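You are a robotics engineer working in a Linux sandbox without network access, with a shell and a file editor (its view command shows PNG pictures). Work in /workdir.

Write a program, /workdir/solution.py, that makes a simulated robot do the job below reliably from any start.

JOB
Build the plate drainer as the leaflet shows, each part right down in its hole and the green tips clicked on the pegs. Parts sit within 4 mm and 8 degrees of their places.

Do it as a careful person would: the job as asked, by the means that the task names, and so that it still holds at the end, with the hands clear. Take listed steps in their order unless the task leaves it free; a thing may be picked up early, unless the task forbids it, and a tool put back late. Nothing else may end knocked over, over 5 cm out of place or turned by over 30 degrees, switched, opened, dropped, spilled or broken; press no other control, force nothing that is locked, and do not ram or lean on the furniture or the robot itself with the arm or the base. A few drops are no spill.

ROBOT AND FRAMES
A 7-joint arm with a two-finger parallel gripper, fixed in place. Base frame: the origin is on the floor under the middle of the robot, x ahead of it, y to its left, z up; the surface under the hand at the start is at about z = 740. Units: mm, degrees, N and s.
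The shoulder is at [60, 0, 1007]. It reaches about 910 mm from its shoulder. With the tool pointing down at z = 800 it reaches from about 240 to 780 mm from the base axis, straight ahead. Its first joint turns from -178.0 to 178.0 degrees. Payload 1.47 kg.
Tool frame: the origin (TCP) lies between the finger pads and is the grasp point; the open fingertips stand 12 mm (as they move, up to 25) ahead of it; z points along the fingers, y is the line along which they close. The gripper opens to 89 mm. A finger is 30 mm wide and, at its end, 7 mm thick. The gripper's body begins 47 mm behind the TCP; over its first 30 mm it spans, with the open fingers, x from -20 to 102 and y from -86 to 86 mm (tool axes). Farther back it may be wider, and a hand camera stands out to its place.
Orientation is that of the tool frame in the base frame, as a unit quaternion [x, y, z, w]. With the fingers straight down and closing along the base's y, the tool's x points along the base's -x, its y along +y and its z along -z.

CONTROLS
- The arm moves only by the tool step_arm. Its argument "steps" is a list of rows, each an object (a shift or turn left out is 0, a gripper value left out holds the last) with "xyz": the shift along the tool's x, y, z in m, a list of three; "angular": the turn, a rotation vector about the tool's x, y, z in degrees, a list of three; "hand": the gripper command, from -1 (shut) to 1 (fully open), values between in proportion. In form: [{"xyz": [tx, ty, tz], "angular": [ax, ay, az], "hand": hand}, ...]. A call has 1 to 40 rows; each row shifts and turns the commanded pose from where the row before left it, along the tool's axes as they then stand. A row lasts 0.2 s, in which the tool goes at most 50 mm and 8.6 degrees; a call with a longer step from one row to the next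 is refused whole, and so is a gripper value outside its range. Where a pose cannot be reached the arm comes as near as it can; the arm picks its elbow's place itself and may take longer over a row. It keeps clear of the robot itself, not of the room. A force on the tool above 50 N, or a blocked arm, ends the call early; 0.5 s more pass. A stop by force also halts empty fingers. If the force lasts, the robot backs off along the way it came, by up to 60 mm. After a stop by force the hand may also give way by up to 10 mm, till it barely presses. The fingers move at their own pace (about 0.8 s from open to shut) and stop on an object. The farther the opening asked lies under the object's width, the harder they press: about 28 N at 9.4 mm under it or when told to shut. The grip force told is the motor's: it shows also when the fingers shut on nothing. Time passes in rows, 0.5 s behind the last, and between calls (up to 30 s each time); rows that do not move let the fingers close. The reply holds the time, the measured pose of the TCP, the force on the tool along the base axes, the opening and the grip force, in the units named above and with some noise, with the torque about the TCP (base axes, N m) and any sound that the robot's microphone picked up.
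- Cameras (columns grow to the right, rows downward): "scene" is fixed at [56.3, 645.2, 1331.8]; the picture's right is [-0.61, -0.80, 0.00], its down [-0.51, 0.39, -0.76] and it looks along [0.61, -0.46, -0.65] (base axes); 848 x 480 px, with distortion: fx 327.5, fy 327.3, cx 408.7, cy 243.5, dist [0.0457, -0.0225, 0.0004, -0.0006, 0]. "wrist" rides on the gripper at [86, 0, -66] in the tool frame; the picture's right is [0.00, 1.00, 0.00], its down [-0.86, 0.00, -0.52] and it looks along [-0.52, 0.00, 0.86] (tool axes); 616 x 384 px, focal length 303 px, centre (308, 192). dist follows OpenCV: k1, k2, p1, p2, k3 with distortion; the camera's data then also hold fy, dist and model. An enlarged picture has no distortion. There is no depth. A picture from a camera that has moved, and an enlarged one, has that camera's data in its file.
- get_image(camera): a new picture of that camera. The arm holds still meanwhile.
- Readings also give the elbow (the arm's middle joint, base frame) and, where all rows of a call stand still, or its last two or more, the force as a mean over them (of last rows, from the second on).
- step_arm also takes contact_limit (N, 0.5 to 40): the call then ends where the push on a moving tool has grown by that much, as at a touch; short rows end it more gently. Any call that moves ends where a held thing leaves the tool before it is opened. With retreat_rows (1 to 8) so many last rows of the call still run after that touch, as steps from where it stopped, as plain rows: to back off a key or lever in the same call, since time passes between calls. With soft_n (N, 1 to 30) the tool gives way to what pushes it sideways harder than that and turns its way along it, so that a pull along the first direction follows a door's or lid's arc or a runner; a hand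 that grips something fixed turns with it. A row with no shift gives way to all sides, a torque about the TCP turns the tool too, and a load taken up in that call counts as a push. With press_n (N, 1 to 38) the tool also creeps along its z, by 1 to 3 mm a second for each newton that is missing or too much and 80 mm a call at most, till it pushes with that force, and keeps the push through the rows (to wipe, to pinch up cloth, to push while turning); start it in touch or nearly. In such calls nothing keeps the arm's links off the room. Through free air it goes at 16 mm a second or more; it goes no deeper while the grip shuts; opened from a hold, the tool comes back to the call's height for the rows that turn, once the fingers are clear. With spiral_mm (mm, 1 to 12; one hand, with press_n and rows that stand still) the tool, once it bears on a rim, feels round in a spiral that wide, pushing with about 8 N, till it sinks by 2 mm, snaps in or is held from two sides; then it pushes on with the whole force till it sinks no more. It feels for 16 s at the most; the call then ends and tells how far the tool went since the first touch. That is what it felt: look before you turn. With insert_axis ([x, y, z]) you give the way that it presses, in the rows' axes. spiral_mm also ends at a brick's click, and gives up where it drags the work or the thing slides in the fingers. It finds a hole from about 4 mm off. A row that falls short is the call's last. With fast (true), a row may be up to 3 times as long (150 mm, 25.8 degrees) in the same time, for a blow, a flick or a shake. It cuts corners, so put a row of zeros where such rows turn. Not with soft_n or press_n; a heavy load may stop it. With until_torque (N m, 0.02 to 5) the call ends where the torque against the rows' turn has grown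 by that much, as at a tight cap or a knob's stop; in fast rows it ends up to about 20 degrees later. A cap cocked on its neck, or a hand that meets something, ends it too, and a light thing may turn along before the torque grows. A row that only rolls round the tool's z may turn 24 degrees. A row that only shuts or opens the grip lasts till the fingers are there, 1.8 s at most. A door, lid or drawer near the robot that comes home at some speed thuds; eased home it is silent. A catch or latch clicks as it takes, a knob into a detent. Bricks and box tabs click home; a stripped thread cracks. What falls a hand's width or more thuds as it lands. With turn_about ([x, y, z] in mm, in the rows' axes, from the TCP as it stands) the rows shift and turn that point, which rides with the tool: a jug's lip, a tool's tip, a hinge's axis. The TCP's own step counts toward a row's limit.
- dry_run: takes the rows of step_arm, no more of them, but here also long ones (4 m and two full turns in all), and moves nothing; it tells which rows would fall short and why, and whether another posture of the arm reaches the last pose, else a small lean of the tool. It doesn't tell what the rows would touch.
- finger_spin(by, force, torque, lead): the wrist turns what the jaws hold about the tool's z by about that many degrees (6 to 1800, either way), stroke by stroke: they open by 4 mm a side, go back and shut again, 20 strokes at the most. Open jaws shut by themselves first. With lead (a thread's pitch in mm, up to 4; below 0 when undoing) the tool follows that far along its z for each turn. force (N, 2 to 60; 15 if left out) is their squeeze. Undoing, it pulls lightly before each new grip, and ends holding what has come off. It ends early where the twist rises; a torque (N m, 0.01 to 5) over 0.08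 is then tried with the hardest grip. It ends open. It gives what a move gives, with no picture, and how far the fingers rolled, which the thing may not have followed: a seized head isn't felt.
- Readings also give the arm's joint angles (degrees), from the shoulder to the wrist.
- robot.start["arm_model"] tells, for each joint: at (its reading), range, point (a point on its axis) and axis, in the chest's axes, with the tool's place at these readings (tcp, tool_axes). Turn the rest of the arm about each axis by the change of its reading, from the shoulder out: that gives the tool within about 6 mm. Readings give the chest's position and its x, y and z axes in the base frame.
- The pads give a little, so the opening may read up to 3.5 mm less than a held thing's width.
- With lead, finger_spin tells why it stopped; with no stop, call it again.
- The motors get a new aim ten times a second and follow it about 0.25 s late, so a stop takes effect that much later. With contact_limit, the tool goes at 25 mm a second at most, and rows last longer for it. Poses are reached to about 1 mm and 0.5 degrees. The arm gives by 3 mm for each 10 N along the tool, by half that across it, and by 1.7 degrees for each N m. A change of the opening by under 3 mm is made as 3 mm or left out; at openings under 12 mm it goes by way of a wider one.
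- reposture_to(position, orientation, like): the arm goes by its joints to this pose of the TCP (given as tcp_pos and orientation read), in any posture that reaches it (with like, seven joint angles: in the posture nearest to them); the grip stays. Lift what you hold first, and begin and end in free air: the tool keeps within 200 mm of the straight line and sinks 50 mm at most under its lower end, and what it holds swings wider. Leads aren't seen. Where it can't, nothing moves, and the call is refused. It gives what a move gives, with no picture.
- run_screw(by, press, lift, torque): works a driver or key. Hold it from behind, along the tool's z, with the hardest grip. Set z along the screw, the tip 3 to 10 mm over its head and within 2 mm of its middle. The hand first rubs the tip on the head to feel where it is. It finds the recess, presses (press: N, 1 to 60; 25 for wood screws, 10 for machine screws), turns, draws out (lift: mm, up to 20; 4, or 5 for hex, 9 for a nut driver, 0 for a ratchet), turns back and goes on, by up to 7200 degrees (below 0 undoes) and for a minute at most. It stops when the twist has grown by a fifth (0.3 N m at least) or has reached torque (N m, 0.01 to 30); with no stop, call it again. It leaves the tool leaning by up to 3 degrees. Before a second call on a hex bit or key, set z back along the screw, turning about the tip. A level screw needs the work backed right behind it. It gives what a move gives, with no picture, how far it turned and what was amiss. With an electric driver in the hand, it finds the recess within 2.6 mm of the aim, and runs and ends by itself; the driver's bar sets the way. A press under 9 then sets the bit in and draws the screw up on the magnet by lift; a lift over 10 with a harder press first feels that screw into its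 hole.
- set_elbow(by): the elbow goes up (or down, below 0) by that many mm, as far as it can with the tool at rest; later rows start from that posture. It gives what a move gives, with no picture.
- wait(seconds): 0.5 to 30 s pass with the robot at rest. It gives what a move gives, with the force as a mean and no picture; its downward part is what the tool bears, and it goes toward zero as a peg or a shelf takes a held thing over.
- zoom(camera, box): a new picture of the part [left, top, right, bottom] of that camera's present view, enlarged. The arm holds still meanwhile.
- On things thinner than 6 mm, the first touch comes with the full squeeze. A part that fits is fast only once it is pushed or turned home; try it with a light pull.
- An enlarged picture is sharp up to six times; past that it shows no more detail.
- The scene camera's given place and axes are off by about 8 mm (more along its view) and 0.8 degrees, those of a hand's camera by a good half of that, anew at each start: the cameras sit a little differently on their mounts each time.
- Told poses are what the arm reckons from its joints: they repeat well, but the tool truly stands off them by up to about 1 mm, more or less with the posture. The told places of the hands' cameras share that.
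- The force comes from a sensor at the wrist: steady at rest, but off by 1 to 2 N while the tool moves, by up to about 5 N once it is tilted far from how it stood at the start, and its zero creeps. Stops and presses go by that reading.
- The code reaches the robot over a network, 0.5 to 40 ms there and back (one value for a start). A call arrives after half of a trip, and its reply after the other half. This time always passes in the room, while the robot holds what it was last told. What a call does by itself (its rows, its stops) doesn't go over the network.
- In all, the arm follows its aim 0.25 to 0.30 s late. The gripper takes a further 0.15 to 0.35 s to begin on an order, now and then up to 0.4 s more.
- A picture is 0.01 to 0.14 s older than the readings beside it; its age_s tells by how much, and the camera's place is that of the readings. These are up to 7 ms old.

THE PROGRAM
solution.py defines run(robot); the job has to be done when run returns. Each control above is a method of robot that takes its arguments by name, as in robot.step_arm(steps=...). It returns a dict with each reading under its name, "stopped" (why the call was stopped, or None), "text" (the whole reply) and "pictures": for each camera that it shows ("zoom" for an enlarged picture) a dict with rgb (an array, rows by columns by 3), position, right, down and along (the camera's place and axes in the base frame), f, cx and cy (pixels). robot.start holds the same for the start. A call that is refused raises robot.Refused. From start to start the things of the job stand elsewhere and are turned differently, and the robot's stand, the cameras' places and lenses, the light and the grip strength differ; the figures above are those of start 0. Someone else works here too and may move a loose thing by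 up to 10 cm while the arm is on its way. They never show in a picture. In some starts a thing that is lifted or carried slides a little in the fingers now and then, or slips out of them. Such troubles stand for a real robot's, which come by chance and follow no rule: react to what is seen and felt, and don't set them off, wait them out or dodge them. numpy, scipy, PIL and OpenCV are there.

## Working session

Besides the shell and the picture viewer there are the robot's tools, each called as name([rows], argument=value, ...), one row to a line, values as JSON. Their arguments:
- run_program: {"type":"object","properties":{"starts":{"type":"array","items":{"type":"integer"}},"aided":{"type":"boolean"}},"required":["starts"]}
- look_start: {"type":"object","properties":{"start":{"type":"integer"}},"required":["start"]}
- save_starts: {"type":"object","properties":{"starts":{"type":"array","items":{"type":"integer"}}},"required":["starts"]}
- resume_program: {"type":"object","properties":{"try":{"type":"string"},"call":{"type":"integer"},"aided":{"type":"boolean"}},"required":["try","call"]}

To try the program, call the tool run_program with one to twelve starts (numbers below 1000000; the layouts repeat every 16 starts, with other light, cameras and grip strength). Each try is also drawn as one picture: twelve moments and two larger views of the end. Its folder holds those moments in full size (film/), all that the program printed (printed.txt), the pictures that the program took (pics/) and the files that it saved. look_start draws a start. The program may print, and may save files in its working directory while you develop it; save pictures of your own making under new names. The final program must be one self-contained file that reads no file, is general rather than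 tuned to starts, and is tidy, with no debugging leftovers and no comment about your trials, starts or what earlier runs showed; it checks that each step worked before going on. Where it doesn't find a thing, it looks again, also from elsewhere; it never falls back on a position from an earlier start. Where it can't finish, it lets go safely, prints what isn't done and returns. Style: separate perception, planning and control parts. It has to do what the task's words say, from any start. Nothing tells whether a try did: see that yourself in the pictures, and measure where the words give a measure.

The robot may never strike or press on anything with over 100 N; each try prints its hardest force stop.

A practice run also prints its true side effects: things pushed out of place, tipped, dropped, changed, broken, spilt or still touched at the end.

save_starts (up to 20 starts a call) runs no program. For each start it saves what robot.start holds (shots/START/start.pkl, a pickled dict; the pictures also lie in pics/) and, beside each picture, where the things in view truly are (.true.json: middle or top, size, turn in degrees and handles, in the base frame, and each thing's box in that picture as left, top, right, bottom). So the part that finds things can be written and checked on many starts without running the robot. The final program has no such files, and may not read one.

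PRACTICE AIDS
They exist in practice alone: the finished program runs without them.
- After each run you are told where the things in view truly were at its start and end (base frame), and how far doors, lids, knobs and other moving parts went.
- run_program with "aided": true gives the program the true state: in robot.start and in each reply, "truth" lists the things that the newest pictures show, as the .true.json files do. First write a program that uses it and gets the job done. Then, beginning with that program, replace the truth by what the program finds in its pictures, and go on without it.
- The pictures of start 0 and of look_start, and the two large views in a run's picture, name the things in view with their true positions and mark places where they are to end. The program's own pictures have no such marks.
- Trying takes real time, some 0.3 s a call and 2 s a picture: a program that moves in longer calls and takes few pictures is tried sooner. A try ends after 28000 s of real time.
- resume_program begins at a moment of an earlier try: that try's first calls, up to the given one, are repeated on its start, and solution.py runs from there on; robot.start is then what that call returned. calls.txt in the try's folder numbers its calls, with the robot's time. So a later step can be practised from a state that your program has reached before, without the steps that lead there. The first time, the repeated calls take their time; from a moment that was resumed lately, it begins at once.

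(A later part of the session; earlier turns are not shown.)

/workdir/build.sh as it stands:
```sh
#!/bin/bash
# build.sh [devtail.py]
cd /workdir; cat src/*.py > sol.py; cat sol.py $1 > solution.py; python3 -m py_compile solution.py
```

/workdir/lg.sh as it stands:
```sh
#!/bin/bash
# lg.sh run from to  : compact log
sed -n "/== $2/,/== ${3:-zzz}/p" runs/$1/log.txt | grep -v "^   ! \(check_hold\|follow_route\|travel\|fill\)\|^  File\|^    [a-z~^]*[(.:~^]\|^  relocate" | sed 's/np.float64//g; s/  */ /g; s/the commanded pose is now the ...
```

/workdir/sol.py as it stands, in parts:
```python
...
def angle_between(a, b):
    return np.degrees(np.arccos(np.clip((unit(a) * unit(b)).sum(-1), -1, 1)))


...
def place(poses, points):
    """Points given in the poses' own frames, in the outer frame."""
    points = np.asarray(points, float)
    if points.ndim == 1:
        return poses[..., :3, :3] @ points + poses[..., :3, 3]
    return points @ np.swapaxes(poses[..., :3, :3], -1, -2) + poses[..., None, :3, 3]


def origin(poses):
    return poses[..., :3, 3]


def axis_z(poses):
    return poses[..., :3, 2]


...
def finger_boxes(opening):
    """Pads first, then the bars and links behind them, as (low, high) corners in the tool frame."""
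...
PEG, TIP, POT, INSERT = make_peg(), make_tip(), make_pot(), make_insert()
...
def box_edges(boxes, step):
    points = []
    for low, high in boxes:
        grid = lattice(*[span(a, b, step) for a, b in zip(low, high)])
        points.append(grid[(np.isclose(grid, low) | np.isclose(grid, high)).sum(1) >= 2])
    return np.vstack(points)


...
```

```bash
cd /workdir; ./build.sh >/dev/null; cat > tmp/t70.py <<'P'
from sol import *
np.set_printoptions(precision=1,suppress=True,linewidth=200)
def show(kind,rim):
    for i,g in enumerate(kind.grasps):
        if g.opening<g.width+7: continue
        low=[place(g.pose,box_edges(finger_boxes(o),8.0))[:,2].min()-rim for o in (g.width,g.opening)]
        print(i,'cost %.1f tilt %.0f w %.0f'%(g.cost,angle_between(axis_z(g.pose),-Z),g.width),'tcp',origin(g.pose),'low',np.array(low),'poor',g.poor_view)
show(INSERT,89)
P
PYTHONPATH=. python3 tmp/t70.py | grep -v "w 7"; for r in runs/02[269]_start*; do sed -n '/== insert/,$p' $r/log.txt 2>/dev/null | grep "press 8\|plan " | tail -2 | sed 's/  */ /g' | cut -c1-100 | tr '\n' '|'; echo; done | awk '{print $8,$9,$(NF-6),$(NF-5),$(NF-4),$(NF-3)}' | head -40
```

```text
0 stop -88.2]] F [0.4, -0.5,
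0 stop -88.7]] F [0.3, -1.6,
0 stop -88.6]] F [0.6, -1.6,
0 stop 105 grasp 0 stop
1 stop -88.8]] F [0.3, 0.4,Traceback (most recent call last):
  File "/workdir/tmp/t70.py", line 1, in <module>
    from sol import *
  File "/workdir/sol.py", line 10, in <module>
    import cv2
ModuleNotFoundError: No module named 'cv2'
awk: cmd. line:1: (FILENAME=- FNR=6) fatal: attempt to access field -6
```

```bash
cd /workdir; W=150 ./lg.sh 029_start50 'hoop 3' 'hoop 4' | grep -v "^ #" | head -48
```

```text
== hoop 3 t 427.6 # 270
 plan 0.5 lean 23 twist -47 grasp 3 stop None cpu 0.2
 confirm q 0.91 moved [-0.15 -0.07 0.18] tilt 8.9
 inhand q 0.80 foot [-3.19 2.69 -0.74] rot [ 0.07 -0.3 -0.32] w 5.5
 mouth q 0.78 [-0.03 -0.92 -0.03] tilt 0.0
 press 4 #285 from [[0.3, 0.6, 2.3], [0.3, 0.6, 2.3]] to [[0.6, 1.1, -7.1], [0.6, 1.0, -7.0]] F [-0.5, -0.7, 3.0] dt 2.1
 press 8 #286 from [[0.6, 1.1, -7.1], [0.6, 1.0, -7.0]] to [[0.9, 1.5, -7.2], [0.9, 1.4, -7.1]] F [-0.4, -0.2, 6.7] dt 2.6
 press 14 #287 from [[0.9, 1.5, -7.2], [0.9, 1.4, -7.1]] to [[2.0, 2.0, -7.8], [2.0, 2.1, -7.2]] F [-1.6, -1.8, 12.8] dt 2.5
 inhand q 0.87 foot [-2.45 -2.22 -0.36] rot [ 0.71 -1.06 -0.33] w 5.5
 mouth q 0.80 [ 0.35 -0.52 0.14] tilt 0.0
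 press 4 #298 from [[0.1, -0.1, 2.4], [0.1, -0.4, 2.6]] to [[0.1, 0.5, -6.2], [0.1, 0.3, -6.3]] F [-0.2, -0.1, 2.7] dt 2.1
 press 8 #299 from [[0.1, 0.5, -6.2], [0.1, 0.3, -6.3]] to [[0.7, 1.0, -6.5], [0.7, 0.7, -6.5]] F [-0.3, -0.3, 7.0] dt 2.8
 press 14 #300 from [[0.7, 1.0, -6.5], [0.7, 0.7, -6.5]] to [[1.1, 2.1, -6.3], [1.1, 1.9, -6.1]] F [-1.6, -1.4, 11.5] dt 2.5
 press 4 #309 from [[0.3, 0.2, 3.1], [0.3, -0.1, 3.1]] to [[0.4, -0.1, -6.3], [0.4, -0.2, -6.2]] F [-0.5, -0.8, 2.9] dt 2.1
 press 8 #310 from [[0.4, -0.1, -6.3], [0.4, -0.2, -6.2]] to [[0.8, 1.5, -6.6], [0.8, 1.6, -6.2]] F [-1.4, -1.1, 6.0] dt 2.8
 press 14 #311 from [[0.8, 1.5, -6.6], [0.8, 1.6, -6.2]] to [[1.5, 2.3, -6.8], [1.5, 2.4, -6.4]] F [-3.3, -3.0, 13.6] dt 2.5
 inhand q 0.87 foot [-0.88 0.39 -0.86] rot [-0.32 -0.67 -0.15] w 5.5
 mouth q 0.81 [ 0.38 -0.58 -0.02] tilt 0.0
 press 4 #322 from [[0.5, -0.0, 2.7], [0.5, -0.1, 2.7]] to [[0.4, 0.4, -8.3], [0.4, 0.3, -8.4]] F [0.1, 0.1, -0.9] dt 2.1
 press 8 #323 from [[0.4, 0.4, -8.3], [0.4, 0.3, -8.4]] to [[1.8, 1.1, -8.8], [1.8, 1.0, -8.8]] F [0.1, 0.2, 6.1] dt 2.6
 press 14 #324 from [[1.8, 1.1, -8.8], [1.8, 1.0, -8.8]] to [[2.5, 2.5, -9.2], [2.5, 2.2, -9.0]] F [-1.9, -1.8, 12.5] dt 2.5
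 press 4 #333 from [[-0.4, 1.2, 2.8], [-0.4, 1.1, 2.7]] to [[-0.8, 0.8, -8.6], [-0.8, 0.8, -8.7]] F [0.0, 0.0, -1.0] dt 2.1
 press 8 #334 from [[-0.8, 0.8, -8.6], [-0.8, 0.8, -8.7]] to [[0.1, 2.2, -9.2], [0.1, 2.3, -9.0]] F [-1.7, -1.1, 5.7] dt 2.6
 press 14 #335 from [[0.1, 2.2, -9.2], [0.1, 2.3, -9.0]] to [[0.6, 2.7, -9.6], [0.6, 3.1, -9.1]] F [-3.8, -3.2, 13.4] dt 2.3
 press 4 #343 from [[-0.1, -0.8, 2.5], [-0.1, -0.7, 2.6]] to [[-0.4, -0.4, -8.4], [-0.4, -0.4, -8.3]] F [-0.1, 0.0, -0.6] dt 2.2
 press 8 #344 from [[-0.4, -0.4, -8.4], [-0.4, -0.4, -8.3]] to [[0.5, 0.6, -9.3], [0.5, 0.9, -9.0]] F [-1.3, -1.1, 5.9] dt 2.5
 press 14 #345 from [[0.5, 0.6, -9.3], [0.5, 0.9, -9.0]] to [[1.2, 1.4, -9.6], [1.2, 1.8, -9.2]] F [-2.6, -2.3, 12.2] dt 2.4
 inhand q 0.85 foot [-3.8 0.02 -0.17] rot [ 0.82 -1.16 -0.11] w 5.5
 mouth q 0.76 [ 0.34 -0.3 0.13] tilt 0.0
 press 4 #353 from [[1.4, 0.2, 2.6], [1.4, 0.1, 2.7]] to [[1.1, 0.6, -8.5], [1.1, 0.5, -8.4]] F [0.0, 0.0, -0.8] dt 2.1
 press 8 #354 from [[1.1, 0.6, -8.5], [1.1, 0.5, -8.4]] to [[2.9, 0.7, -9.9], [2.9, 0.4, -9.8]] F [-0.5, -0.3, 6.8] dt 2.6
 press 14 #355 from [[2.9, 0.7, -9.9], [2.9, 0.4, -9.8]] to [[4.0, 2.4, -10.1], [4.0, 2.1, -9.5]] F [-2.0, -1.5, 12.6] dt 2.3
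 press 4 #361 from [[-0.7, 1.6, 2.5], [-0.7, 1.5, 2.6]] to [[-0.3, 1.6, -8.8], [-0.3, 1.5, -8.7]] F [-0.1, 0.2, -0.6] dt 2.1
 press 8 #362 from [[-0.3, 1.6, -8.8], [-0.3, 1.5, -8.7]] to [[0.5, 2.4, -9.9], [0.5, 2.4, -9.5]] F [-1.6, -1.0, 6.0] dt 2.6
 press 14 #363 from [[0.5, 2.4, -9.9], [0.5, 2.4, -9.5]] to [[1.0, 3.5, -10.2], [1.0, 3.5, -9.7]] F [-2.9, -2.2, 12.2] dt 2.3
 press 4 #369 from [[-0.4, -1.4, 2.9], [-0.4, -0.8, 2.9]] to [[-0.7, -1.4, -8.3], [-0.7, -0.8, -8.3]] F [-0.2, 0.2, -0.8] dt 2.2
 press 8 #370 from [[-0.7, -1.4, -8.3], [-0.7, -0.8, -8.3]] to [[0.3, -0.2, -10.1], [0.3, 0.6, -9.7]] F [-1.2, -0.8, 6.2] dt 2.5
 press 14 #371 from [[0.3, -0.2, -10.1], [0.3, 0.6, -9.7]] to [[0.7, 0.6, -10.1], [0.7, 1.4, -9.6]] F [-2.6, -2.3, 12.4] dt 2.4
 inhand q 0.83 foot [ 1.26 1.65 -1.15] rot [-1.08 0.69 -0.22] w 5.5
 mouth q 0.78 [ 0.18 -0.44 0.15] tilt 0.0
 press 4 #379 from [[-1.0, 1.0, 2.7], [-1.0, 1.2, 2.9]] to [[-1.6, 0.3, -9.6], [-1.6, 0.4, -9.6]] F [0.0, 0.5, -0.7] dt 2.2
 press 8 #380 from [[-1.6, 0.3, -9.6], [-1.6, 0.4, -9.6]] to [[-1.7, 0.9, -27.2], [-1.7, 1.2, -27.2]] F [-3.1, -2.9, 7.4] dt 2.3
 press 4 #386 from [[0.7, -0.8, 3.3], [0.7, -1.3, 3.4]] to [[0.8, -0.9, -9.1], [0.8, -1.4, -9.0]] F [0.0, 0.3, -0.3] dt 2.2
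 press 8 #387 from [[0.8, -0.9, -9.1], [0.8, -1.4, -9.0]] to [[2.4, -0.8, -9.8], [2.4, -1.3, -9.1]] F [-1.3, -0.7, 5.9] dt 2.3
 press 14 #388 from [[2.4, -0.8, -9.8], [2.4, -1.3, -9.1]] to [[3.0, 0.8, -10.3], [3.0, 0.9, -9.4]] F [-3.1, -2.9, 13.0] dt 2.4
 press 4 #394 from [[0.7, 0.9, 3.0], [0.7, 0.6, 2.9]] to [[0.6, 1.1, -9.4], [0.6, 0.8, -9.5]] F [0.0, 0.0, -0.1] dt 2.1
 press 8 #395 from [[0.6, 1.1, -9.4], [0.6, 0.8, -9.5]] to [[2.7, 2.0, -10.6], [2.7, 2.4, -9.6]] F [-1.1, -1.0, 6.7] dt 2.4
 press 14 #396 from [[2.7, 2.0, -10.6], [2.7, 2.4, -9.6]] to [[3.7, 3.3, -10.5], [3.7, 3.8, -9.3]] F [-2.7, -2.6, 13.1] dt 2.3
```

```bash
cd /workdir; cat dv.py | head -30; ls; which -a python3; ls runs/029_start50 | grep hoop3 | grep jpg | tr '\n' ' '
```

```text
import json,glob,pickle,os,time,sys
import numpy as np,cv2
from PIL import Image
from sol import *
np.set_printoptions(precision=2,suppress=True,linewidth=150)
class Cam:
    def __init__(s,error=None,white=None):
        s.error=np.eye(4) if error is None else error; s.white=np.ones(3,np.float32) if white is None else white
def pic(png):
    j=json.load(open(png[:-4]+'.json')); j=dict(j); j['rgb']=np.array(Image.open(png).convert('RGB')); return j
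def mkview(t,cam):
    rgb,told,f,c,op=t
    return View(dict(rgb=rgb,right=told[:3,0],down=told[:3,1],along=told[:3,2],position=told[:3,3],f=f,cx=c[0]+.5,cy=c[1]+.5),cam,op)
def survey(path):
    d=pickle.load(open(path,'rb')); cam=Cam(d['error'],d['white'])
    return d['board'],cam,[mkview(t,cam) for t in d['views']]
def draw(view,items,scale=2,crop=None,floor=None):
    im=cv2.resize(view.rgb.astype(np.uint8),None,fx=scale,fy=scale,interpolation=cv2.INTER_CUBIC)
    for kind,pose,col in items:
        _,px,n,w=view.expect(kind.outline,pose,floor)
        for p in px[w>0]:
            q=((p+.5)*scale-.5); cv2.circle(im,(int(round(q[0])),int(round(q[1]))),0 if scale<3 else 1,col,-1)
    if crop is not None:
        c=(view.project(crop[0])+.5)*scale; r=crop[1]
        im=cv2.getRectSubPix(im,(2*r,2*r),(float(c[0]),float(c[1])))
    return im
def sheet(ims,cols,out='tmp/m.png'):
    h=max(i.shape[0] for i in ims); w=max(i.shape[1] for i in ims); rows=(len(ims)+cols-1)//cols
    S=np.zeros((rows*h,cols*w,3),np.uint8)
    for k,i in enumerate(ims): S[k//cols*h:k//cols*h+i.shape[0],k%cols*w:k%cols*w+i.shape[1]]=i
__pycache__
ba0.py
build.sh
dev_survey.py
dev_tail.py
dev_x.py
dv.py
ed.py
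lf.sh
lg.sh
lib0.py
meas.py
mkdev.py
mont.py
pics
runs
shots
sol.py
sol_old.py
solution.py
src
start0
t1.py
t10.py
t11.py
t12.py
t13.py
t14.py
t15.py
t16.py
t17.py
t18.py
t19.py
t2.py
t20.py
t21.py
t22.py
t23.py
t24.py
t25.py
t26.py
t27.py
t28.py
t29.py
t3.py
t30.py
t31.py
t32.py
t33.py
t34.py
t35.py
t36.py
t37.py
t38.py
t39.py
t4.py
t40.py
t41.py
t42.py
t43.py
t44.py
t45.py
t46.py
t47.py
t48.py
t49.py
t5.py
t50.py
t51.py
t52.py
t53.py
t54.py
t55.py
t56.py
t6.py
t60.py
t61.py
t62.py
t63.py
t7.py
t8.py
t9.py
tmp
/bin/python3
o032_hoop3_pick0.jpg o033_hoop3_seat0.jpg o034_hoop3_seat0.jpg o035_hoop3_seat0.jpg o036_hoop3_seat0.jpg o037_hoop3_seat0.jpg o038_hoop3_hunt0.jpg o038_hoop3_hunt1.jpg o038_hoop3_hunt2.jpg o038_hoop3_hunt3.jpg o038_hoop3_hunt4.jpg o039_hoop3_inspect0.jpg o039_hoop3_inspect1.jpg o040_hoop3_pick0.jpg o041_hoop3_seat0.jpg o042_hoop3_seat0.jpg o043_hoop3_seat0.jpg o044_hoop3_seat0.jpg o045_hoop3_seat0.jpg o046_hoop3_hunt0.jpg o046_hoop3_hunt1.jpg o046_hoop3_hunt2.jpg o046_hoop3_hunt3.jpg o046_hoop3_hunt4.jpg o047_hoop3_inspect0.jpg o047_hoop3_inspect1.jpg o048_hoop3_pick0.jpg o049_hoop3_seat0.jpg o050_hoop3_check0.jpg 
```

```bash
cd /workdir; python3 tmp/t70.py | grep -v "w 7"; python3 - <<'P'
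from PIL import Image
fs=['o032_hoop3_pick0','o033_hoop3_seat0','o036_hoop3_seat0','o041_hoop3_seat0']
ims=[Image.open(f'runs/029_start50/{f}.jpg') for f in fs]
W,H=900,561
s=Image.new('RGB',(W*2,H*2))
for k,i in enumerate(ims):
    i=i.copy(); i.thumbnail((W,H)); s.paste(i,((k%2)*W,(k//2)*H))
s.save('tmp/v.png')
P
W=150 ./lg.sh 029_start50 'hoop 3' 'hoop 4' | grep -v "^ #" | grep -v "press 8\|press 14" | sed -n '24,70p' | cut -c1-130
```

```text
0 cost 0.0 tilt 0 w 16 tcp [  0.    0.  125.6] low [11.  12.3] poor 0.0
1 cost 0.5 tilt 15 w 16 tcp [  6.6   0.  124.7] low [7.1 8.4] poor 0.0
2 cost 0.5 tilt 15 w 16 tcp [ -6.6   0.  124.7] low [7.1 8.4] poor 0.0
3 cost 1.0 tilt 30 w 16 tcp [ 12.8   0.  122.2] low [3.5 4.6] poor 0.0
4 cost 1.0 tilt 30 w 16 tcp [-12.8   0.  122.2] low [3.5 4.6] poor 0.0
5 cost 1.5 tilt 45 w 16 tcp [ 22.7   0.  115.5] low [-2.2 -1.3] poor 0.0
6 cost 1.5 tilt 45 w 16 tcp [ 22.7   0.  115.5] low [-2.2 -1.3] poor 0.0
7 cost 2.0 tilt 60 w 16 tcp [ 23.7   0.  111.3] low [-3.5 -2.9] poor 0.0
8 cost 2.0 tilt 60 w 16 tcp [ 23.7   0.  111.3] low [-3.5 -2.9] poor 0.0
9 cost 2.5 tilt 75 w 16 tcp [ 22.6   0.  110.5] low [0.4 0.7] poor 8.0
10 cost 2.5 tilt 75 w 16 tcp [ 22.6   0.  110.5] low [0.4 0.7] poor 0.0
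11 cost 3.0 tilt 90 w 16 tcp [ 19.6   0.  108. ] low [4. 4.] poor 8.0
12 cost 3.0 tilt 90 w 16 tcp [ 19.6   0.  108. ] low [4. 4.] poor 8.0
13 cost 3.5 tilt 105 w 16 tcp [ 22.6  -0.  105.5] low [-15.7 -16. ] poor 8.0
14 cost 3.5 tilt 105 w 16 tcp [ 22.6  -0.  105.5] low [-15.7 -16. ] poor 8.0
17 cost 4.0 tilt 120 w 16 tcp [ 23.7  -0.  104.7] low [-34.4 -35. ] poor 8.0
21 cost 4.5 tilt 135 w 16 tcp [ 22.7  -0.  100.5] low [-53.1 -54. ] poor 8.0
26 cost 5.0 tilt 150 w 16 tcp [19.8 -0.  96.8] low [-67.  -68.1] poor 8.0
 press 4 #386 from [[0.7, -0.8, 3.3], [0.7, -1.3, 3.4]] to [[0.8, -0.9, -9.1], [0.8, -1.4, -9.0]] F [0.0, 0.3, -0.3] dt 2.2
 press 4 #394 from [[0.7, 0.9, 3.0], [0.7, 0.6, 2.9]] to [[0.6, 1.1, -9.4], [0.6, 0.8, -9.5]] F [0.0, 0.0, -0.1] dt 2.1
 inhand q 0.77 foot [ 0.7 -2.19 2.35] rot [ 1.76 -0.26 0.31] w 5.5
 press 2.5 #405 from [[34.3, -600.8, -31.2], [-5.5, -670.2, -32.5]] to [[34.1, -601.5, -45.5], [-5.6, -670.9, -46.6]] F [-0.6, 0.8
 hunt tall hoop [ -66. -552. -46.]
 strays 5 [(0.85, -112, -527, -38, 90, ''), (0.26, -189, -481, -40, 89, ''), (0.22, -19, -762, 1, 91, 'X')]
 inspect 0.72 [-111. -525. -33.] [-0.86 0.51 0. ] 
 -> tall hoop [-111. -525. -33.] 90 missing 0 
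 plan 11.9 lean 15 twist 100 grasp 186 stop None cpu 6.3
 confirm q 0.86 moved [ 1.49 -1.62 0. ] tilt 90.0
 inhand q 0.75 foot [-0.04 0.09 0.11] rot [-0.87 -0.81 0.27] w 6.0
 inhand q 0.90 foot [-1.1 -0.36 1.28] rot [ 0.72 -0.82 0.29] w 6.0
 mouth q 0.69 [ 0.88 -1.21 -0.58] tilt 0.0
 press 4 #443 from [[0.2, 0.1, 2.8], [0.2, 0.2, 3.0]] to [[-0.0, 0.3, -1.6], [-0.0, 0.3, -1.2]] F [0.0, 0.1, 2.3] dt 2.1
 inhand q 0.76 foot [0.95 0.66 0.13] rot [0.86 0.57 0.12] w 6.0
 mouth q 0.68 [ 0.91 -1.03 -0.49] tilt 0.0
 press 4 #453 from [[-0.2, -0.1, 2.9], [-0.2, -0.2, 2.9]] to [[0.3, 0.8, -0.8], [0.3, 0.8, -0.6]] F [0.3, -0.5, 2.4] dt 6.4
 press 4 #459 from [[-0.2, 0.2, 2.9], [-0.2, 0.1, 2.8]] to [[0.6, 0.8, -0.0], [0.6, 0.6, 0.2]] F [0.2, -0.3, 2.6] dt 4.3
 inhand q 0.80 foot [-0.09 0.44 0.46] rot [ 0.28 -0.15 0.01] w 6.0
 mouth q 0.63 [ 1.07 -1.1 -0.61] tilt 0.0
 press 4 #467 from [[0.2, -0.3, 2.2], [0.2, -0.2, 1.9]] to [[1.1, 0.8, 0.8], [1.1, 1.0, 0.7]] F [1.3, 0.4, 3.1] dt 2.2
 press 4 #472 from [[0.2, 1.4, 3.1], [0.2, 1.5, 3.3]] to [[0.9, 1.9, -0.5], [0.9, 1.8, -0.1]] F [1.2, 0.6, 3.4] dt 2.1
 press 4 #477 from [[0.3, -1.4, 2.5], [0.3, -1.5, 2.7]] to [[-0.4, -0.0, 0.7], [-0.4, 0.1, 0.4]] F [0.5, 0.3, 2.4] dt 2.1
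 inhand q 0.85 foot [ 0.19 0.41 -4.04] rot [-2.73 -0.01 -0.41] w 6.0
 mouth q 0.68 [ 1.23 -0.97 -0.64] tilt 0.0
 press 4 #486 from [[0.7, -0.0, 3.0], [0.7, 0.1, 2.9]] to [[0.3, 1.9, -0.8], [0.3, 1.7, -1.0]] F [-0.5, -0.7, 2.6] dt 4.3
 press 4 #491 from [[-1.3, 0.9, 3.2], [-1.3, 0.7, 3.0]] to [[-0.4, 1.7, 0.6], [-0.4, 1.5, 0.5]] F [1.4, 0.7, 3.3] dt 2.2
 press 4 #496 from [[-0.9, -0.7, 3.1], [-0.9, -0.9, 2.9]] to [[-0.6, 0.1, 0.1], [-0.6, -0.1, -0.0]] F [0.5, -0.4, 2.4] dt 2.1
 inhand q 0.87 foot [ 0.16 0.29 -3.02] rot [-1.65 -0.05 -0.15] w 6.0
 mouth q 0.70 [ 1.18 -0.82 -0.58] tilt 0.0
 press 4 #504 from [[-1.6, -0.1, 2.5], [-1.6, -0.4, 2.7]] to [[-1.3, 0.7, -1.5], [-1.3, 0.5, -1.2]] F [0.1, -0.8, 2.7] dt 2.2
 press 4 #509 from [[1.0, -0.8, 3.3], [1.0, -1.0, 3.6]] to [[1.8, -0.5, 1.4], [1.8, -0.7, 1.9]] F [1.9, 0.7, 2.4] dt 2.1
 press 4 #514 from [[1.1, 1.1, 3.0], [1.1, 1.6, 3.3]] to [[2.0, 1.5, -0.4], [2.0, 2.1, -0.0]] F [1.6, 0.5, 2.9] dt 2.1
 inhand q 0.88 foot [-0.01 1.05 3.28] rot [ 1.49 -0.28 0.22] w 6.0
 press 2.5 #524 from [[-8.0, -601.2, -32.5], [32.8, -670.0, -32.3]] to [[-8.1, -600.8, -37.1], [32.7, -669.6, -36.9]] F [0.0, 0.2,
 hunt tall hoop [ -67. -552. -38.]
 strays 5 [(0.82, -19, -528, -38, 90, ''), (0.22, -14, -757, -1, 95, 'X'), (0.22, -4, -750, 8, 148, 'X')]
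 inspect 0.82 [ -22. -527. -33.] [0.88 0.48 0. ] 
 -> tall hoop [ -22. -527. -33.] 90 missing 0 
 plan 7.6 lean 30 twist 60 grasp 65 stop None cpu 5.3
 confirm q 0.93 moved [3.65 4.95 0. ] tilt 90.0
 inhand q 0.78 foot [ 0.13 -0.59 1.7 ] rot [-0.43 1.36 0.25] w 6.0
 inhand q 0.84 foot [-0.5 -0.31 -0.82] rot [ 0.58 -0.63 0.07] w 6.0
 mouth q 0.69 [ 0.76 -0.44 -0.62] tilt 0.0
 press 4 #565 from [[0.7, 0.0, 2.9], [0.7, 0.2, 3.3]] to [[0.6, 0.1, -6.0], [0.6, 0.3, -5.6]] F [0.7, 0.2, -1.0] dt 2.1
 check q 0.86 off [1.38 1.54 0.04] tilt 2.2
 check q 0.85 off [1.34 1.44 0.37] tilt 2.0
```

View /workdir/tmp/v.png

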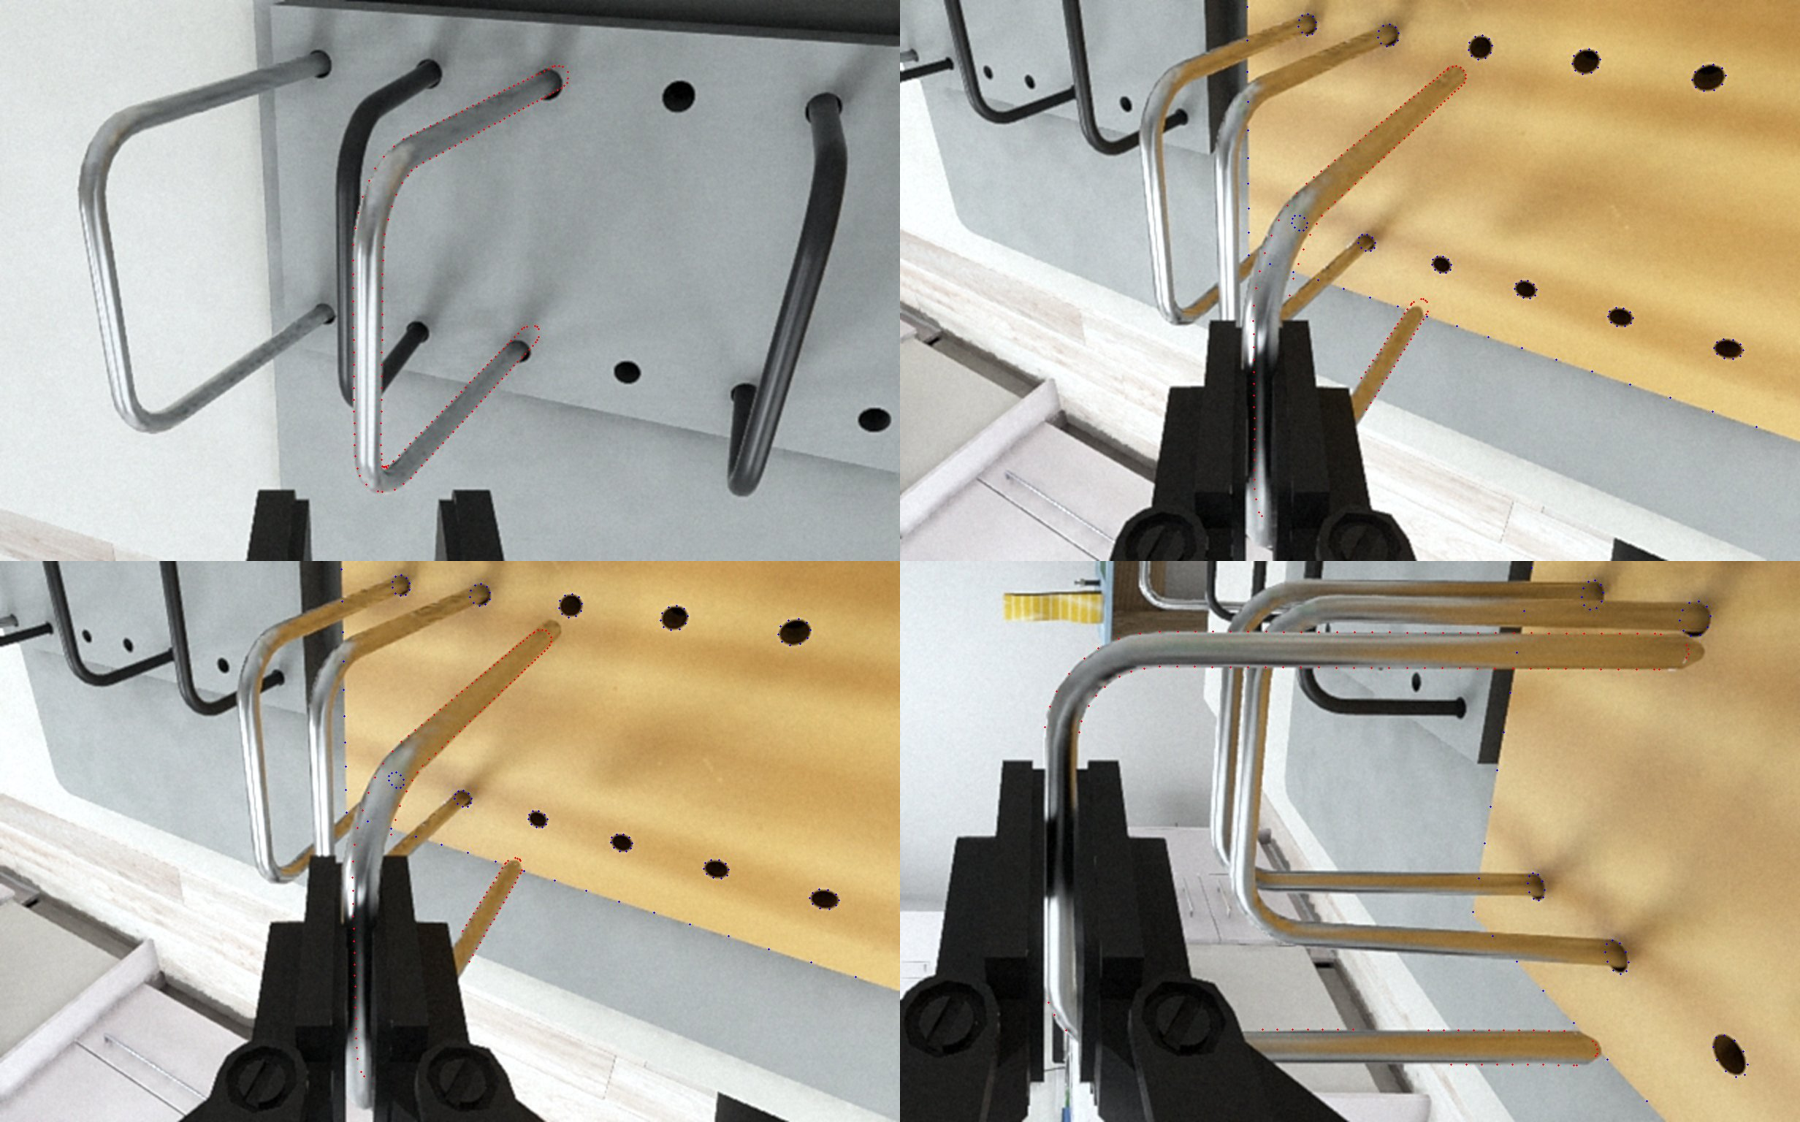

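```bash
cd /workdir; grep -n "^def \|^class \|    def " src/30_perception.py | tr '\n' ';' | cut -c1-3000; echo; sed -n '/^class View/,/^def resting_poses/p' src/30_perception.py | head -330
```

```text
8:class View:;11:    def __init__(self, picture, camera, opening):;20:    def pose(self):;23:    def keep(self, key, make):;28:    def forget(self):;31:    def pixels(self, local):;34:    def project(self, points):;37:    def rays(self, pixels):;41:    def on_level(self, pixels, level):;45:    def sample(self, image, pixels):;51:    def clear(self):;53:        def make():;63:    def without(self, balls):;73:    def shows(self, points):;76:    def colour(self, name):;78:        def make():;82:    def slopes(self):;85:    def wires(self, finish):;88:        def make():;102:    def faintest(self):;106:    def evidence(self, colour, blur):;113:        def make():;126:    def expect(self, outline, poses, floor=None):;139:def slopes_of(image):;143:def colour_share(rgb, name):;155:def white_of(views):;164:def wood_centres(picture, level):;178:def hole_spots(view, level):;200:def recognise_board(view, level):;225:def calibrate(sightings, board, camera):;231:    def motions(values):;235:    def misses(values):;250:class Fit:;253:    def __init__(self, kind, pose, quality, views):;257:def agreement(kind, views, poses, blur, floor=None):;274:def match_edges(kind, view, pose, reach, floor):;290:    def profile(image):;313:def colour_support(kind, views, pose, floor):;324:def refine(kind, views, pose, spread, frame=None, prior=None, floor=None, reaches=(3.0, 2.0, 1.2, 0.8)):;358:def home_in(rate, kind, poses, blur, freedom, frame=None, tries=160, shrink=0.75):;373:def best_fit(kind, views, guesses, blur, spread, floor=None, frame=None, prior=None, reaches=(2.0, 1.2, 0.8)):;381:def wire_evidence(kind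, view, poses):;391:def wire_shares(kind, views, poses):;400:def fit_wires(kind, views, guesses, freedom=(1, 1, 1, 1, 1, 1)):;409:def in_colour(kind, views, points, slack):;421:def resting_poses(kind, views, spots, stance, yaws):;431:class Block:;435:    def __init__(self, kind, views, low, high):;445:    def support(self, points):;450:    def shanks(self, count):;462:def askew_poses(kind, views, low, high):;474:def discover(kind, views, guesses, blur, count, floor=None, askew=False):;495:def is_reversed(kind, views, pose):;508:def with_foot_near(kind, pose, spot):;514:def fit_at_rest(kind, views, pose):;521:def fit_in_holder(kind, views, pose):;529:def fit_in_seat(kind, views, home, pivot, floor, rise):;539:def fit_in_hand(kind, views, expected, pads, doubt, squeeze):;564:def find_racked_hoops(views, guesses, floor):;570:    def run_totals(scores):;573:    def promise(slots):;591:def find_board_again(views, board):;601:def find_mat(views, board):;606:def find_leaflet(views, board):;

class View:
    """A picture from the hand camera. The camera tells how it truly sits on its mount."""

    def __init__(self, picture, camera, opening):
        self.rgb = np.asarray(picture["rgb"], np.float32)
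        self.told = pose_from([picture[k] for k in ("right", "down", "along")], picture["position"])
        self.focal = picture["f"]
        self.centre = np.array([picture["cx"], picture["cy"]]) - 0.5
        self.camera, self.opening = camera, opening
        self.kept = {}

    @property
    def pose(self):
        return self.told @ self.camera.error

    def keep(self, key, make):
        if key not in self.kept:
            self.kept[key] = make()

    def forget(self):
        self.kept = {}

    def pixels(self, local):
        return local[..., :2] / np.maximum(local[..., 2:], 1e-3) * self.focal + self.centre

    def project(self, points):
        return self.pixels(place(inverse(self.pose), points))

    def rays(self, pixels):
        local = np.concatenate([(pixels - self.centre) / self.focal, np.ones(pixels.shape[:-1] + (1,))], -1)
        return local @ self.pose[:3, :3].T

    def on_level(self, pixels, level):
        rays, eye = self.rays(pixels), origin(self.pose)
        return eye + rays * ((level - eye[2]) / np.minimum(rays[..., 2:], -1e-3))

    def sample(self, image, pixels):
        """Nearest values of a picture-sized array."""
        columns = np.clip(pixels[..., 0] + 0.5, 0, image.shape[1] - 1).astype(int)
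        rows = np.clip(pixels[..., 1] + 0.5, 0, image.shape[0] - 1).astype(int)
        return image[rows, columns]

    def clear(self):
        """Where the picture shows something other than the fingers."""
        def make():
            mask = np.zeros(self.rgb.shape[:2], np.uint8)
            mask[3:-3, 3:-3] = 1
            for low, high in finger_boxes(self.opening)[:8]:
                corners = lattice(*zip(low - 0.8, high + 0.8))
                pixels = self.pixels(place(inverse(CAMERA_IN_TOOL @ self.camera.error), corners))
                cv2.fillConvexPoly(mask, cv2.convexHull(np.clip(pixels, -9999, 9999).astype(np.int32)), 0)
            return mask > 0
        return self.keep("clear", make)

    def without(self, balls):
        """The same picture, but blind where it shows these balls."""
        view, mask = copy(self), self.clear().astype(np.uint8)
        local = place(inverse(self.pose), balls[:, :3])
        for pixel, radius, depth in zip(self.pixels(local), balls[:, 3] + 2.5, local[:, 2]):
            if depth > 40:
                cv2.circle(mask, (round(pixel[0]), round(pixel[1])), round(radius * self.focal / depth), 0, -1)
        view.kept = {**self.kept, "clear": mask > 0}
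        return view

    def shows(self, points):
        return self.sample(self.clear(), self.project(points))

    def colour(self, name):
        """How much each pixel is of that colour, from 0 to 1."""
        def make():
            return colour_share(cv2.GaussianBlur(self.rgb, (0, 0), 0.8) / self.camera.white, name)
        return self.keep(name, make)

    def slopes(self):
        return self.keep("slopes", lambda: slopes_of(cv2.GaussianBlur(self.rgb, (0, 0), 1.0)))

    def wires(self, finish):
        """How much each pixel stands out as part of something as thin as wire, from 0 to 1. The values
        are complex, with twice the angle of the wire's normal."""
        def make():
            middle = self.on_level(self.centre - (0, 0.1 * len(self.rgb)), TABLE_GUESS + 40)
            width = WIRE * self.focal / length(middle - origin(self.pose))
            rgb = cv2.GaussianBlur(self.rgb, (0, 0), max(0.6, width / 10))
            disc = cv2.getStructuringElement(cv2.MORPH_ELLIPSE, (2 * int(0.85 * width) + 1,) * 2)
            high, low = (cv2.morphologyEx(rgb, way, disc) for way in (cv2.MORPH_CLOSE, cv2.MORPH_OPEN))
            contrast = ((high - rgb) / 1.5 if finish == "black" else high - low).max(-1) / (high.mean(-1) + 40)
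            share = cv2.GaussianBlur(np.clip((contrast - 0.05) / 0.15, 0, 1), (0, 0), width / 4)
            across, down = slopes_of(rgb)
            real, imaginary, power = (cv2.GaussianBlur(part.sum(-1), (0, 0), width / 2) for part in
                                      (across ** 2 - down ** 2, 2 * across * down, across ** 2 + down ** 2))
            return share * (real + 1j * imaginary) / (power + 1e-3)
        return self.keep(finish, make)

    def faintest(self):
        """The least slope that stands out from the grain."""
        return self.keep("faintest", lambda: 0.5 + 2.0 * np.percentile(length(self.slopes()[0][::4, ::4]), 40))

    def evidence(self, colour, blur):
        """Edge directions as complex numbers, spread over blur pixels.

        Those of a colour point out of it; else their angle is doubled and so has no sign.
        """
        blur = 2 ** (round(2 * np.log2(max(blur, 1.0))) / 2)

        def make():
            if colour:
                across, down = slopes_of(cv2.GaussianBlur(self.colour(colour), (0, 0), blur))
                field = -(across + 1j * down) * 2.8 * blur
            else:
                across, down = self.slopes()
                power = (across ** 2 + down ** 2).sum(-1) + (1.5 * self.faintest()) ** 2
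                parts = [cv2.GaussianBlur(part.sum(-1) / power, (0, 0), blur)
                         for part in (across ** 2 - down ** 2, 2 * across * down)]
                field = (parts[0] + 1j * parts[1]) * max(1.0, blur / 2)
            return (field / np.maximum(1, abs(field))).astype(np.complex64)
        return self.keep((colour, blur), make)

    def expect(self, outline, poses, floor=None):
        """Where an outline shows: points in the camera's frame, pixels, normals and weights."""
        to_camera = inverse(self.pose) @ poses
        points, normals, weights = outline.seen_from(origin(inverse(to_camera)))
        local = place(to_camera, points)
        pixels = self.pixels(local)
        normals = unit(normals @ np.swapaxes(to_camera[..., :2, :3], -1, -2))
        weights = weights * self.sample(self.clear(), pixels)
        if floor is not None:
            weights = weights * (local @ self.pose[2, :3] + self.pose[2, 3] > floor)
        return local, pixels, normals, weights


def slopes_of(image):
    return cv2.Sobel(image, cv2.CV_32F, 1, 0) / 8, cv2.Sobel(image, cv2.CV_32F, 0, 1) / 8


def colour_share(rgb, name):
    red, green, blue = np.moveaxis(rgb, -1, 0)
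    if name == "green":
        share = ((green - np.maximum(red, blue)) / (green + 10) - 0.10) / 0.12
    elif name == "brown":
        share = np.minimum(((red - blue) / (red + 20) - 0.17) / 0.06,
                           ((red - green) / (abs(red - blue) + 3) - 0.45) / 0.08)
    else:
        share = np.minimum((red - blue) / (red + 20) - 0.25, (red - green) / (red + 20) - 0.03) / 0.06
    return np.clip(share, 0, 1).astype(np.float32)


def white_of(views):
    """The colour cast, from the greyish pixels."""
    rgb = np.vstack([view.rgb[::4, ::4].reshape(-1, 3) for view in views])
    grey = rgb[(rgb.min(1) > 50) & (rgb.max(1) < 245) & (rgb.min(1) > 0.75 * rgb.max(1))]
    return np.median(grey / grey.mean(1, keepdims=True), axis=0) if len(grey) else np.ones(3, np.float32)


# ---- the board, and the camera's seat on its mount

def wood_centres(picture, level):
    """Where the patches of wood in any camera's picture lie at that level, the largest first."""
    wood = colour_share(np.asarray(picture["rgb"], np.float32), "wood") > 0.5
    _, _, stats, centres = cv2.connectedComponentsWithStats(
        cv2.morphologyEx(wood.astype(np.uint8), cv2.MORPH_OPEN, np.ones((5, 5))))
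    found = []
    for index in 1 + np.argsort(-stats[1:, cv2.CC_STAT_AREA])[:3]:
        right, down = (centres[index] - (picture["cx"], picture["cy"])) / picture["f"]
        ray = np.array([right, down, 1.0]) @ np.array([picture[k] for k in ("right", "down", "along")])
        if ray[2] < -0.2 and stats[index, cv2.CC_STAT_AREA] > 400:
            found.append(picture["position"] + ray * (level - picture["position"][2]) / ray[2])
    return found


def hole_spots(view, level):
    """Middles of the small dark spots in wood, in pixels."""
    size = 2 * int(10 * view.focal / (origin(view.pose)[2] - level)) + 1
    red, wood = view.rgb[..., 0], view.colour("wood")
    around = cv2.morphologyEx(cv2.GaussianBlur(red, (0, 0), 1.0), cv2.MORPH_CLOSE, np.ones((size, size)))
    dark = 1 - red / (around + 1)
    count, labels, stats, _ = cv2.connectedComponentsWithStats((dark > 0.35).astype(np.uint8))
    spots = []
    for index in range(1, count):
        left, top, width, height, area = stats[index]
        if (area < 8 or max(width, height) > min(size, 2.5 * min(width, height)) or min(left, top) < 6
                or left + width > red.shape[1] - 6 or top + height > red.shape[0] - 6):
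            continue
        window = np.s_[top - 5:top + height + 5, left - 5:left + width + 5]
        spot = cv2.dilate((labels[window] == index).astype(np.uint8), np.ones((5, 5)))
        ring = cv2.dilate(spot, np.ones((5, 5))) > spot
        if wood[window][ring].mean() > 0.9 and dark[window][ring].max() < 0.25:
            moments = cv2.moments(np.clip((dark[window] - 0.1) / 0.4, 0, 1) * spot)
            spots.append((left - 5 + moments["m10"] / moments["m00"], top - 5 + moments["m01"] / moments["m00"]))
    return np.array(spots).reshape(-1, 2)


def recognise_board(view, level):
    """The board's rough pose from its pattern of holes, with the spots seen and the holes that
    they are; or None."""
    spots = hole_spots(view, level)
    if len(spots) < 12:
        return None
    points = view.on_level(spots, level)
    steps = points[:, None] - points
    gaps = length(steps) + 1e6 * np.eye(len(points))
    pitch = np.median(gaps.min(1))
    if abs(pitch - 30) > 8:
        return None
    eye = origin(view.pose)
    points = eye + (points - eye) * 30 / pitch
    rows = np.degrees(np.angle(np.exp(2j * np.radians(heading(steps[abs(gaps - pitch) < 3]))).sum())) / 2
    poses = np.concatenate([shift((points[:, None] - place(facing, HOLES)).reshape(-1, 3)) @ facing
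                            for facing in turn(Z, [rows - 90, rows + 90])])
    misses = length(place(poses, HOLES)[:, :, None] - points)
    best = np.minimum(misses.min(-1), 7).sum(1).argmin()
    found = misses[best].min(-1) < 7
    if found.sum() < 13 or found[-4:].sum() < 2:
        return None
    return poses[best], spots[misses[best].argmin(-1)[found]], HOLES[found]


def calibrate(sightings, board, camera):
    """Fits the camera's seat and the board's pose to the holes seen; returns the board's pose."""
    # The unknowns: the camera's error, the board's, and that of the arm's reckoning in each view.
    spreads = np.array([(5, 5, 8, 0.7, 0.7, 0.7), (50, 50, 50, 0.02, 0.02, 10)]
                       + [(0.5, 0.5, 0.5, 0.08, 0.08, 0.08)] * len(sightings))

    def motions(values):
        values = values.reshape(-1, 6) * spreads
        return shift(values[:, :3]) @ turn(values[:, 3:])

    def misses(values):
        error, board_error, *view_errors = motions(values)
        found = [view.pixels(place(inverse(view.told @ error @ slack) @ board @ board_error, holes)) - spots
                 for (view, spots, holes), slack in zip(sightings, view_errors)]
        return np.r_[np.concatenate(found).ravel() / 0.2, values]

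    solution = least_squares(misses, np.zeros(spreads.size), loss="soft_l1", f_scale=3.0)
    if np.median(abs(solution.fun)) > 3:
        raise Trouble("the pictures of the board do not agree")
    camera.error, board_error = motions(solution.x)[:2]
    return board @ board_error


# ---- fitting outlines to pictures

class Fit:
    """A fitted pose; quality is the share of the outline that lies on edges."""

    def __init__(self, kind, pose, quality, views):
        self.kind, self.pose, self.quality, self.views = kind, pose, quality, views


def agreement(kind, views, poses, blur, floor=None):
    """How well each of many poses fits the pictures, to within about blur mm."""
    scores = []
    for some in np.array_split(poses, 1 + len(poses) // 2000):
        total, seen = 0.0, kind.rough.weight.sum() / 3
        for view in views:
            local, pixels, normals, weights = view.expect(kind.rough, some, floor)
            if weights.any():
                scale = view.focal / np.median(local[..., 2][weights > 0])
                facing = (normals[..., 0] - 1j * normals[..., 1]) ** (1 if kind.colour else 2)
                found = view.sample(view.evidence(kind.colour, blur * scale), pixels)
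                total = total + (weights * (found * facing).real).sum(-1)
                seen = seen + weights.sum(-1)
        scores.append(np.broadcast_to(total / seen, len(some)))
    return np.concatenate(scores)


def match_edges(kind, view, pose, reach, floor):
    """Looks for an edge across each sample of the outline.

    Returns the samples, the normals of the planes of sight through the edges found (both in
    the base frame), the samples' weights, whether an edge was found, and mm to a pixel.
    """
    local, pixels, normals, weights = view.expect(kind.outline, pose, floor)
    local, pixels, normals, weights = (values[weights > 0] for values in (local, pixels, normals, weights))
    if len(local) < 8:
        return None
    scale = np.median(local[:, 2]) / view.focal
    width = max(reach / scale, 1.5)
    count = int(2 * width) + 6
    offsets = np.arange(-count, count + 1) / 2
    grid = (pixels[:, None] + offsets[:, None] * normals[:, None]).astype(np.float32)

    def profile(image):
        return cv2.remap(image, grid, None, cv2.INTER_LINEAR, borderMode=cv2.BORDER_REPLICATE)

    across, down = map(profile, view.slopes())
    a, b = normals[:, 0, None, None], normals[:, 1, None, None]
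    slope, aslant = across * a + down * b, length(down * a - across * b)
    strength = length(slope)
    merit = np.sqrt(strength) * (strength > np.maximum(view.faintest(), 1.5 * aslant))
    if kind.colour == "green":
        share = profile(view.colour("green"))
        change = np.roll(share, 5, 1) - np.roll(share, -5, 1)
        merit = merit * change * (change > 0.25)
    peak = (strength >= np.roll(strength, 1, 1)) & (strength > np.roll(strength, -1, 1))
    merit = merit * peak * (abs(offsets) <= width) * np.exp(-(offsets / width) ** 2)
    rows, best = np.arange(len(local)), np.clip(merit.argmax(1), 1, len(offsets) - 2)
    before, at, after = (strength[rows, best + i] for i in (-1, 0, 1))
    offset = offsets[best] + 0.25 * (after - before) / np.maximum(2 * at - before - after, 1e-6)
    found = merit.max(1) > 0
    edges = (pixels + (offset * found)[:, None] * normals - view.centre) / view.focal
    planes = unit(np.column_stack([normals, -(normals * edges).sum(1)]))
    return place(view.pose, local), planes @ view.pose[:3, :3].T, weights, found, scale


def colour_support(kind, views, pose, floor):
    """Up to 1 as the pictures show the kind's colour along the part's axis."""
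    if not kind.colour:
        return 1.0
    points = place(pose, along(kind.marks, 4.0)[0])
    points = points[points[:, 2] > (floor or 0)]
    shares = np.concatenate([view.sample(view.colour(kind.colour), view.project(points))[view.shows(points)]
                             for view in views])
    return min(1.0, (shares.sum() + 0.5) / (0.5 * len(shares) + 0.5))


def refine(kind, views, pose, spread, frame=None, prior=None, floor=None, reaches=(3.0, 2.0, 1.2, 0.8)):
    """Draws a pose onto the edges. It may leave the prior by about spread: three shifts and
    three turns in the given frame (if none, level axes through the part's middle)."""
    prior = pose if prior is None else prior
    frame = shift(place(prior, kind.middle)) if frame is None else frame
    stiffness = 1 / np.array(spread, float) ** 2
    for reach in reaches:
        matches = [(view, match_edges(kind, view, pose, reach, floor)) for view in views]
        matches = [(origin(view.pose), *match) for view, match in matches if match]
        if not matches:
            return Fit(kind, pose, 0.0, 0)
        start = inverse(pose)
        for _ in range(3):
            away = inverse(frame) @ pose @ inverse(prior) @ frame
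```

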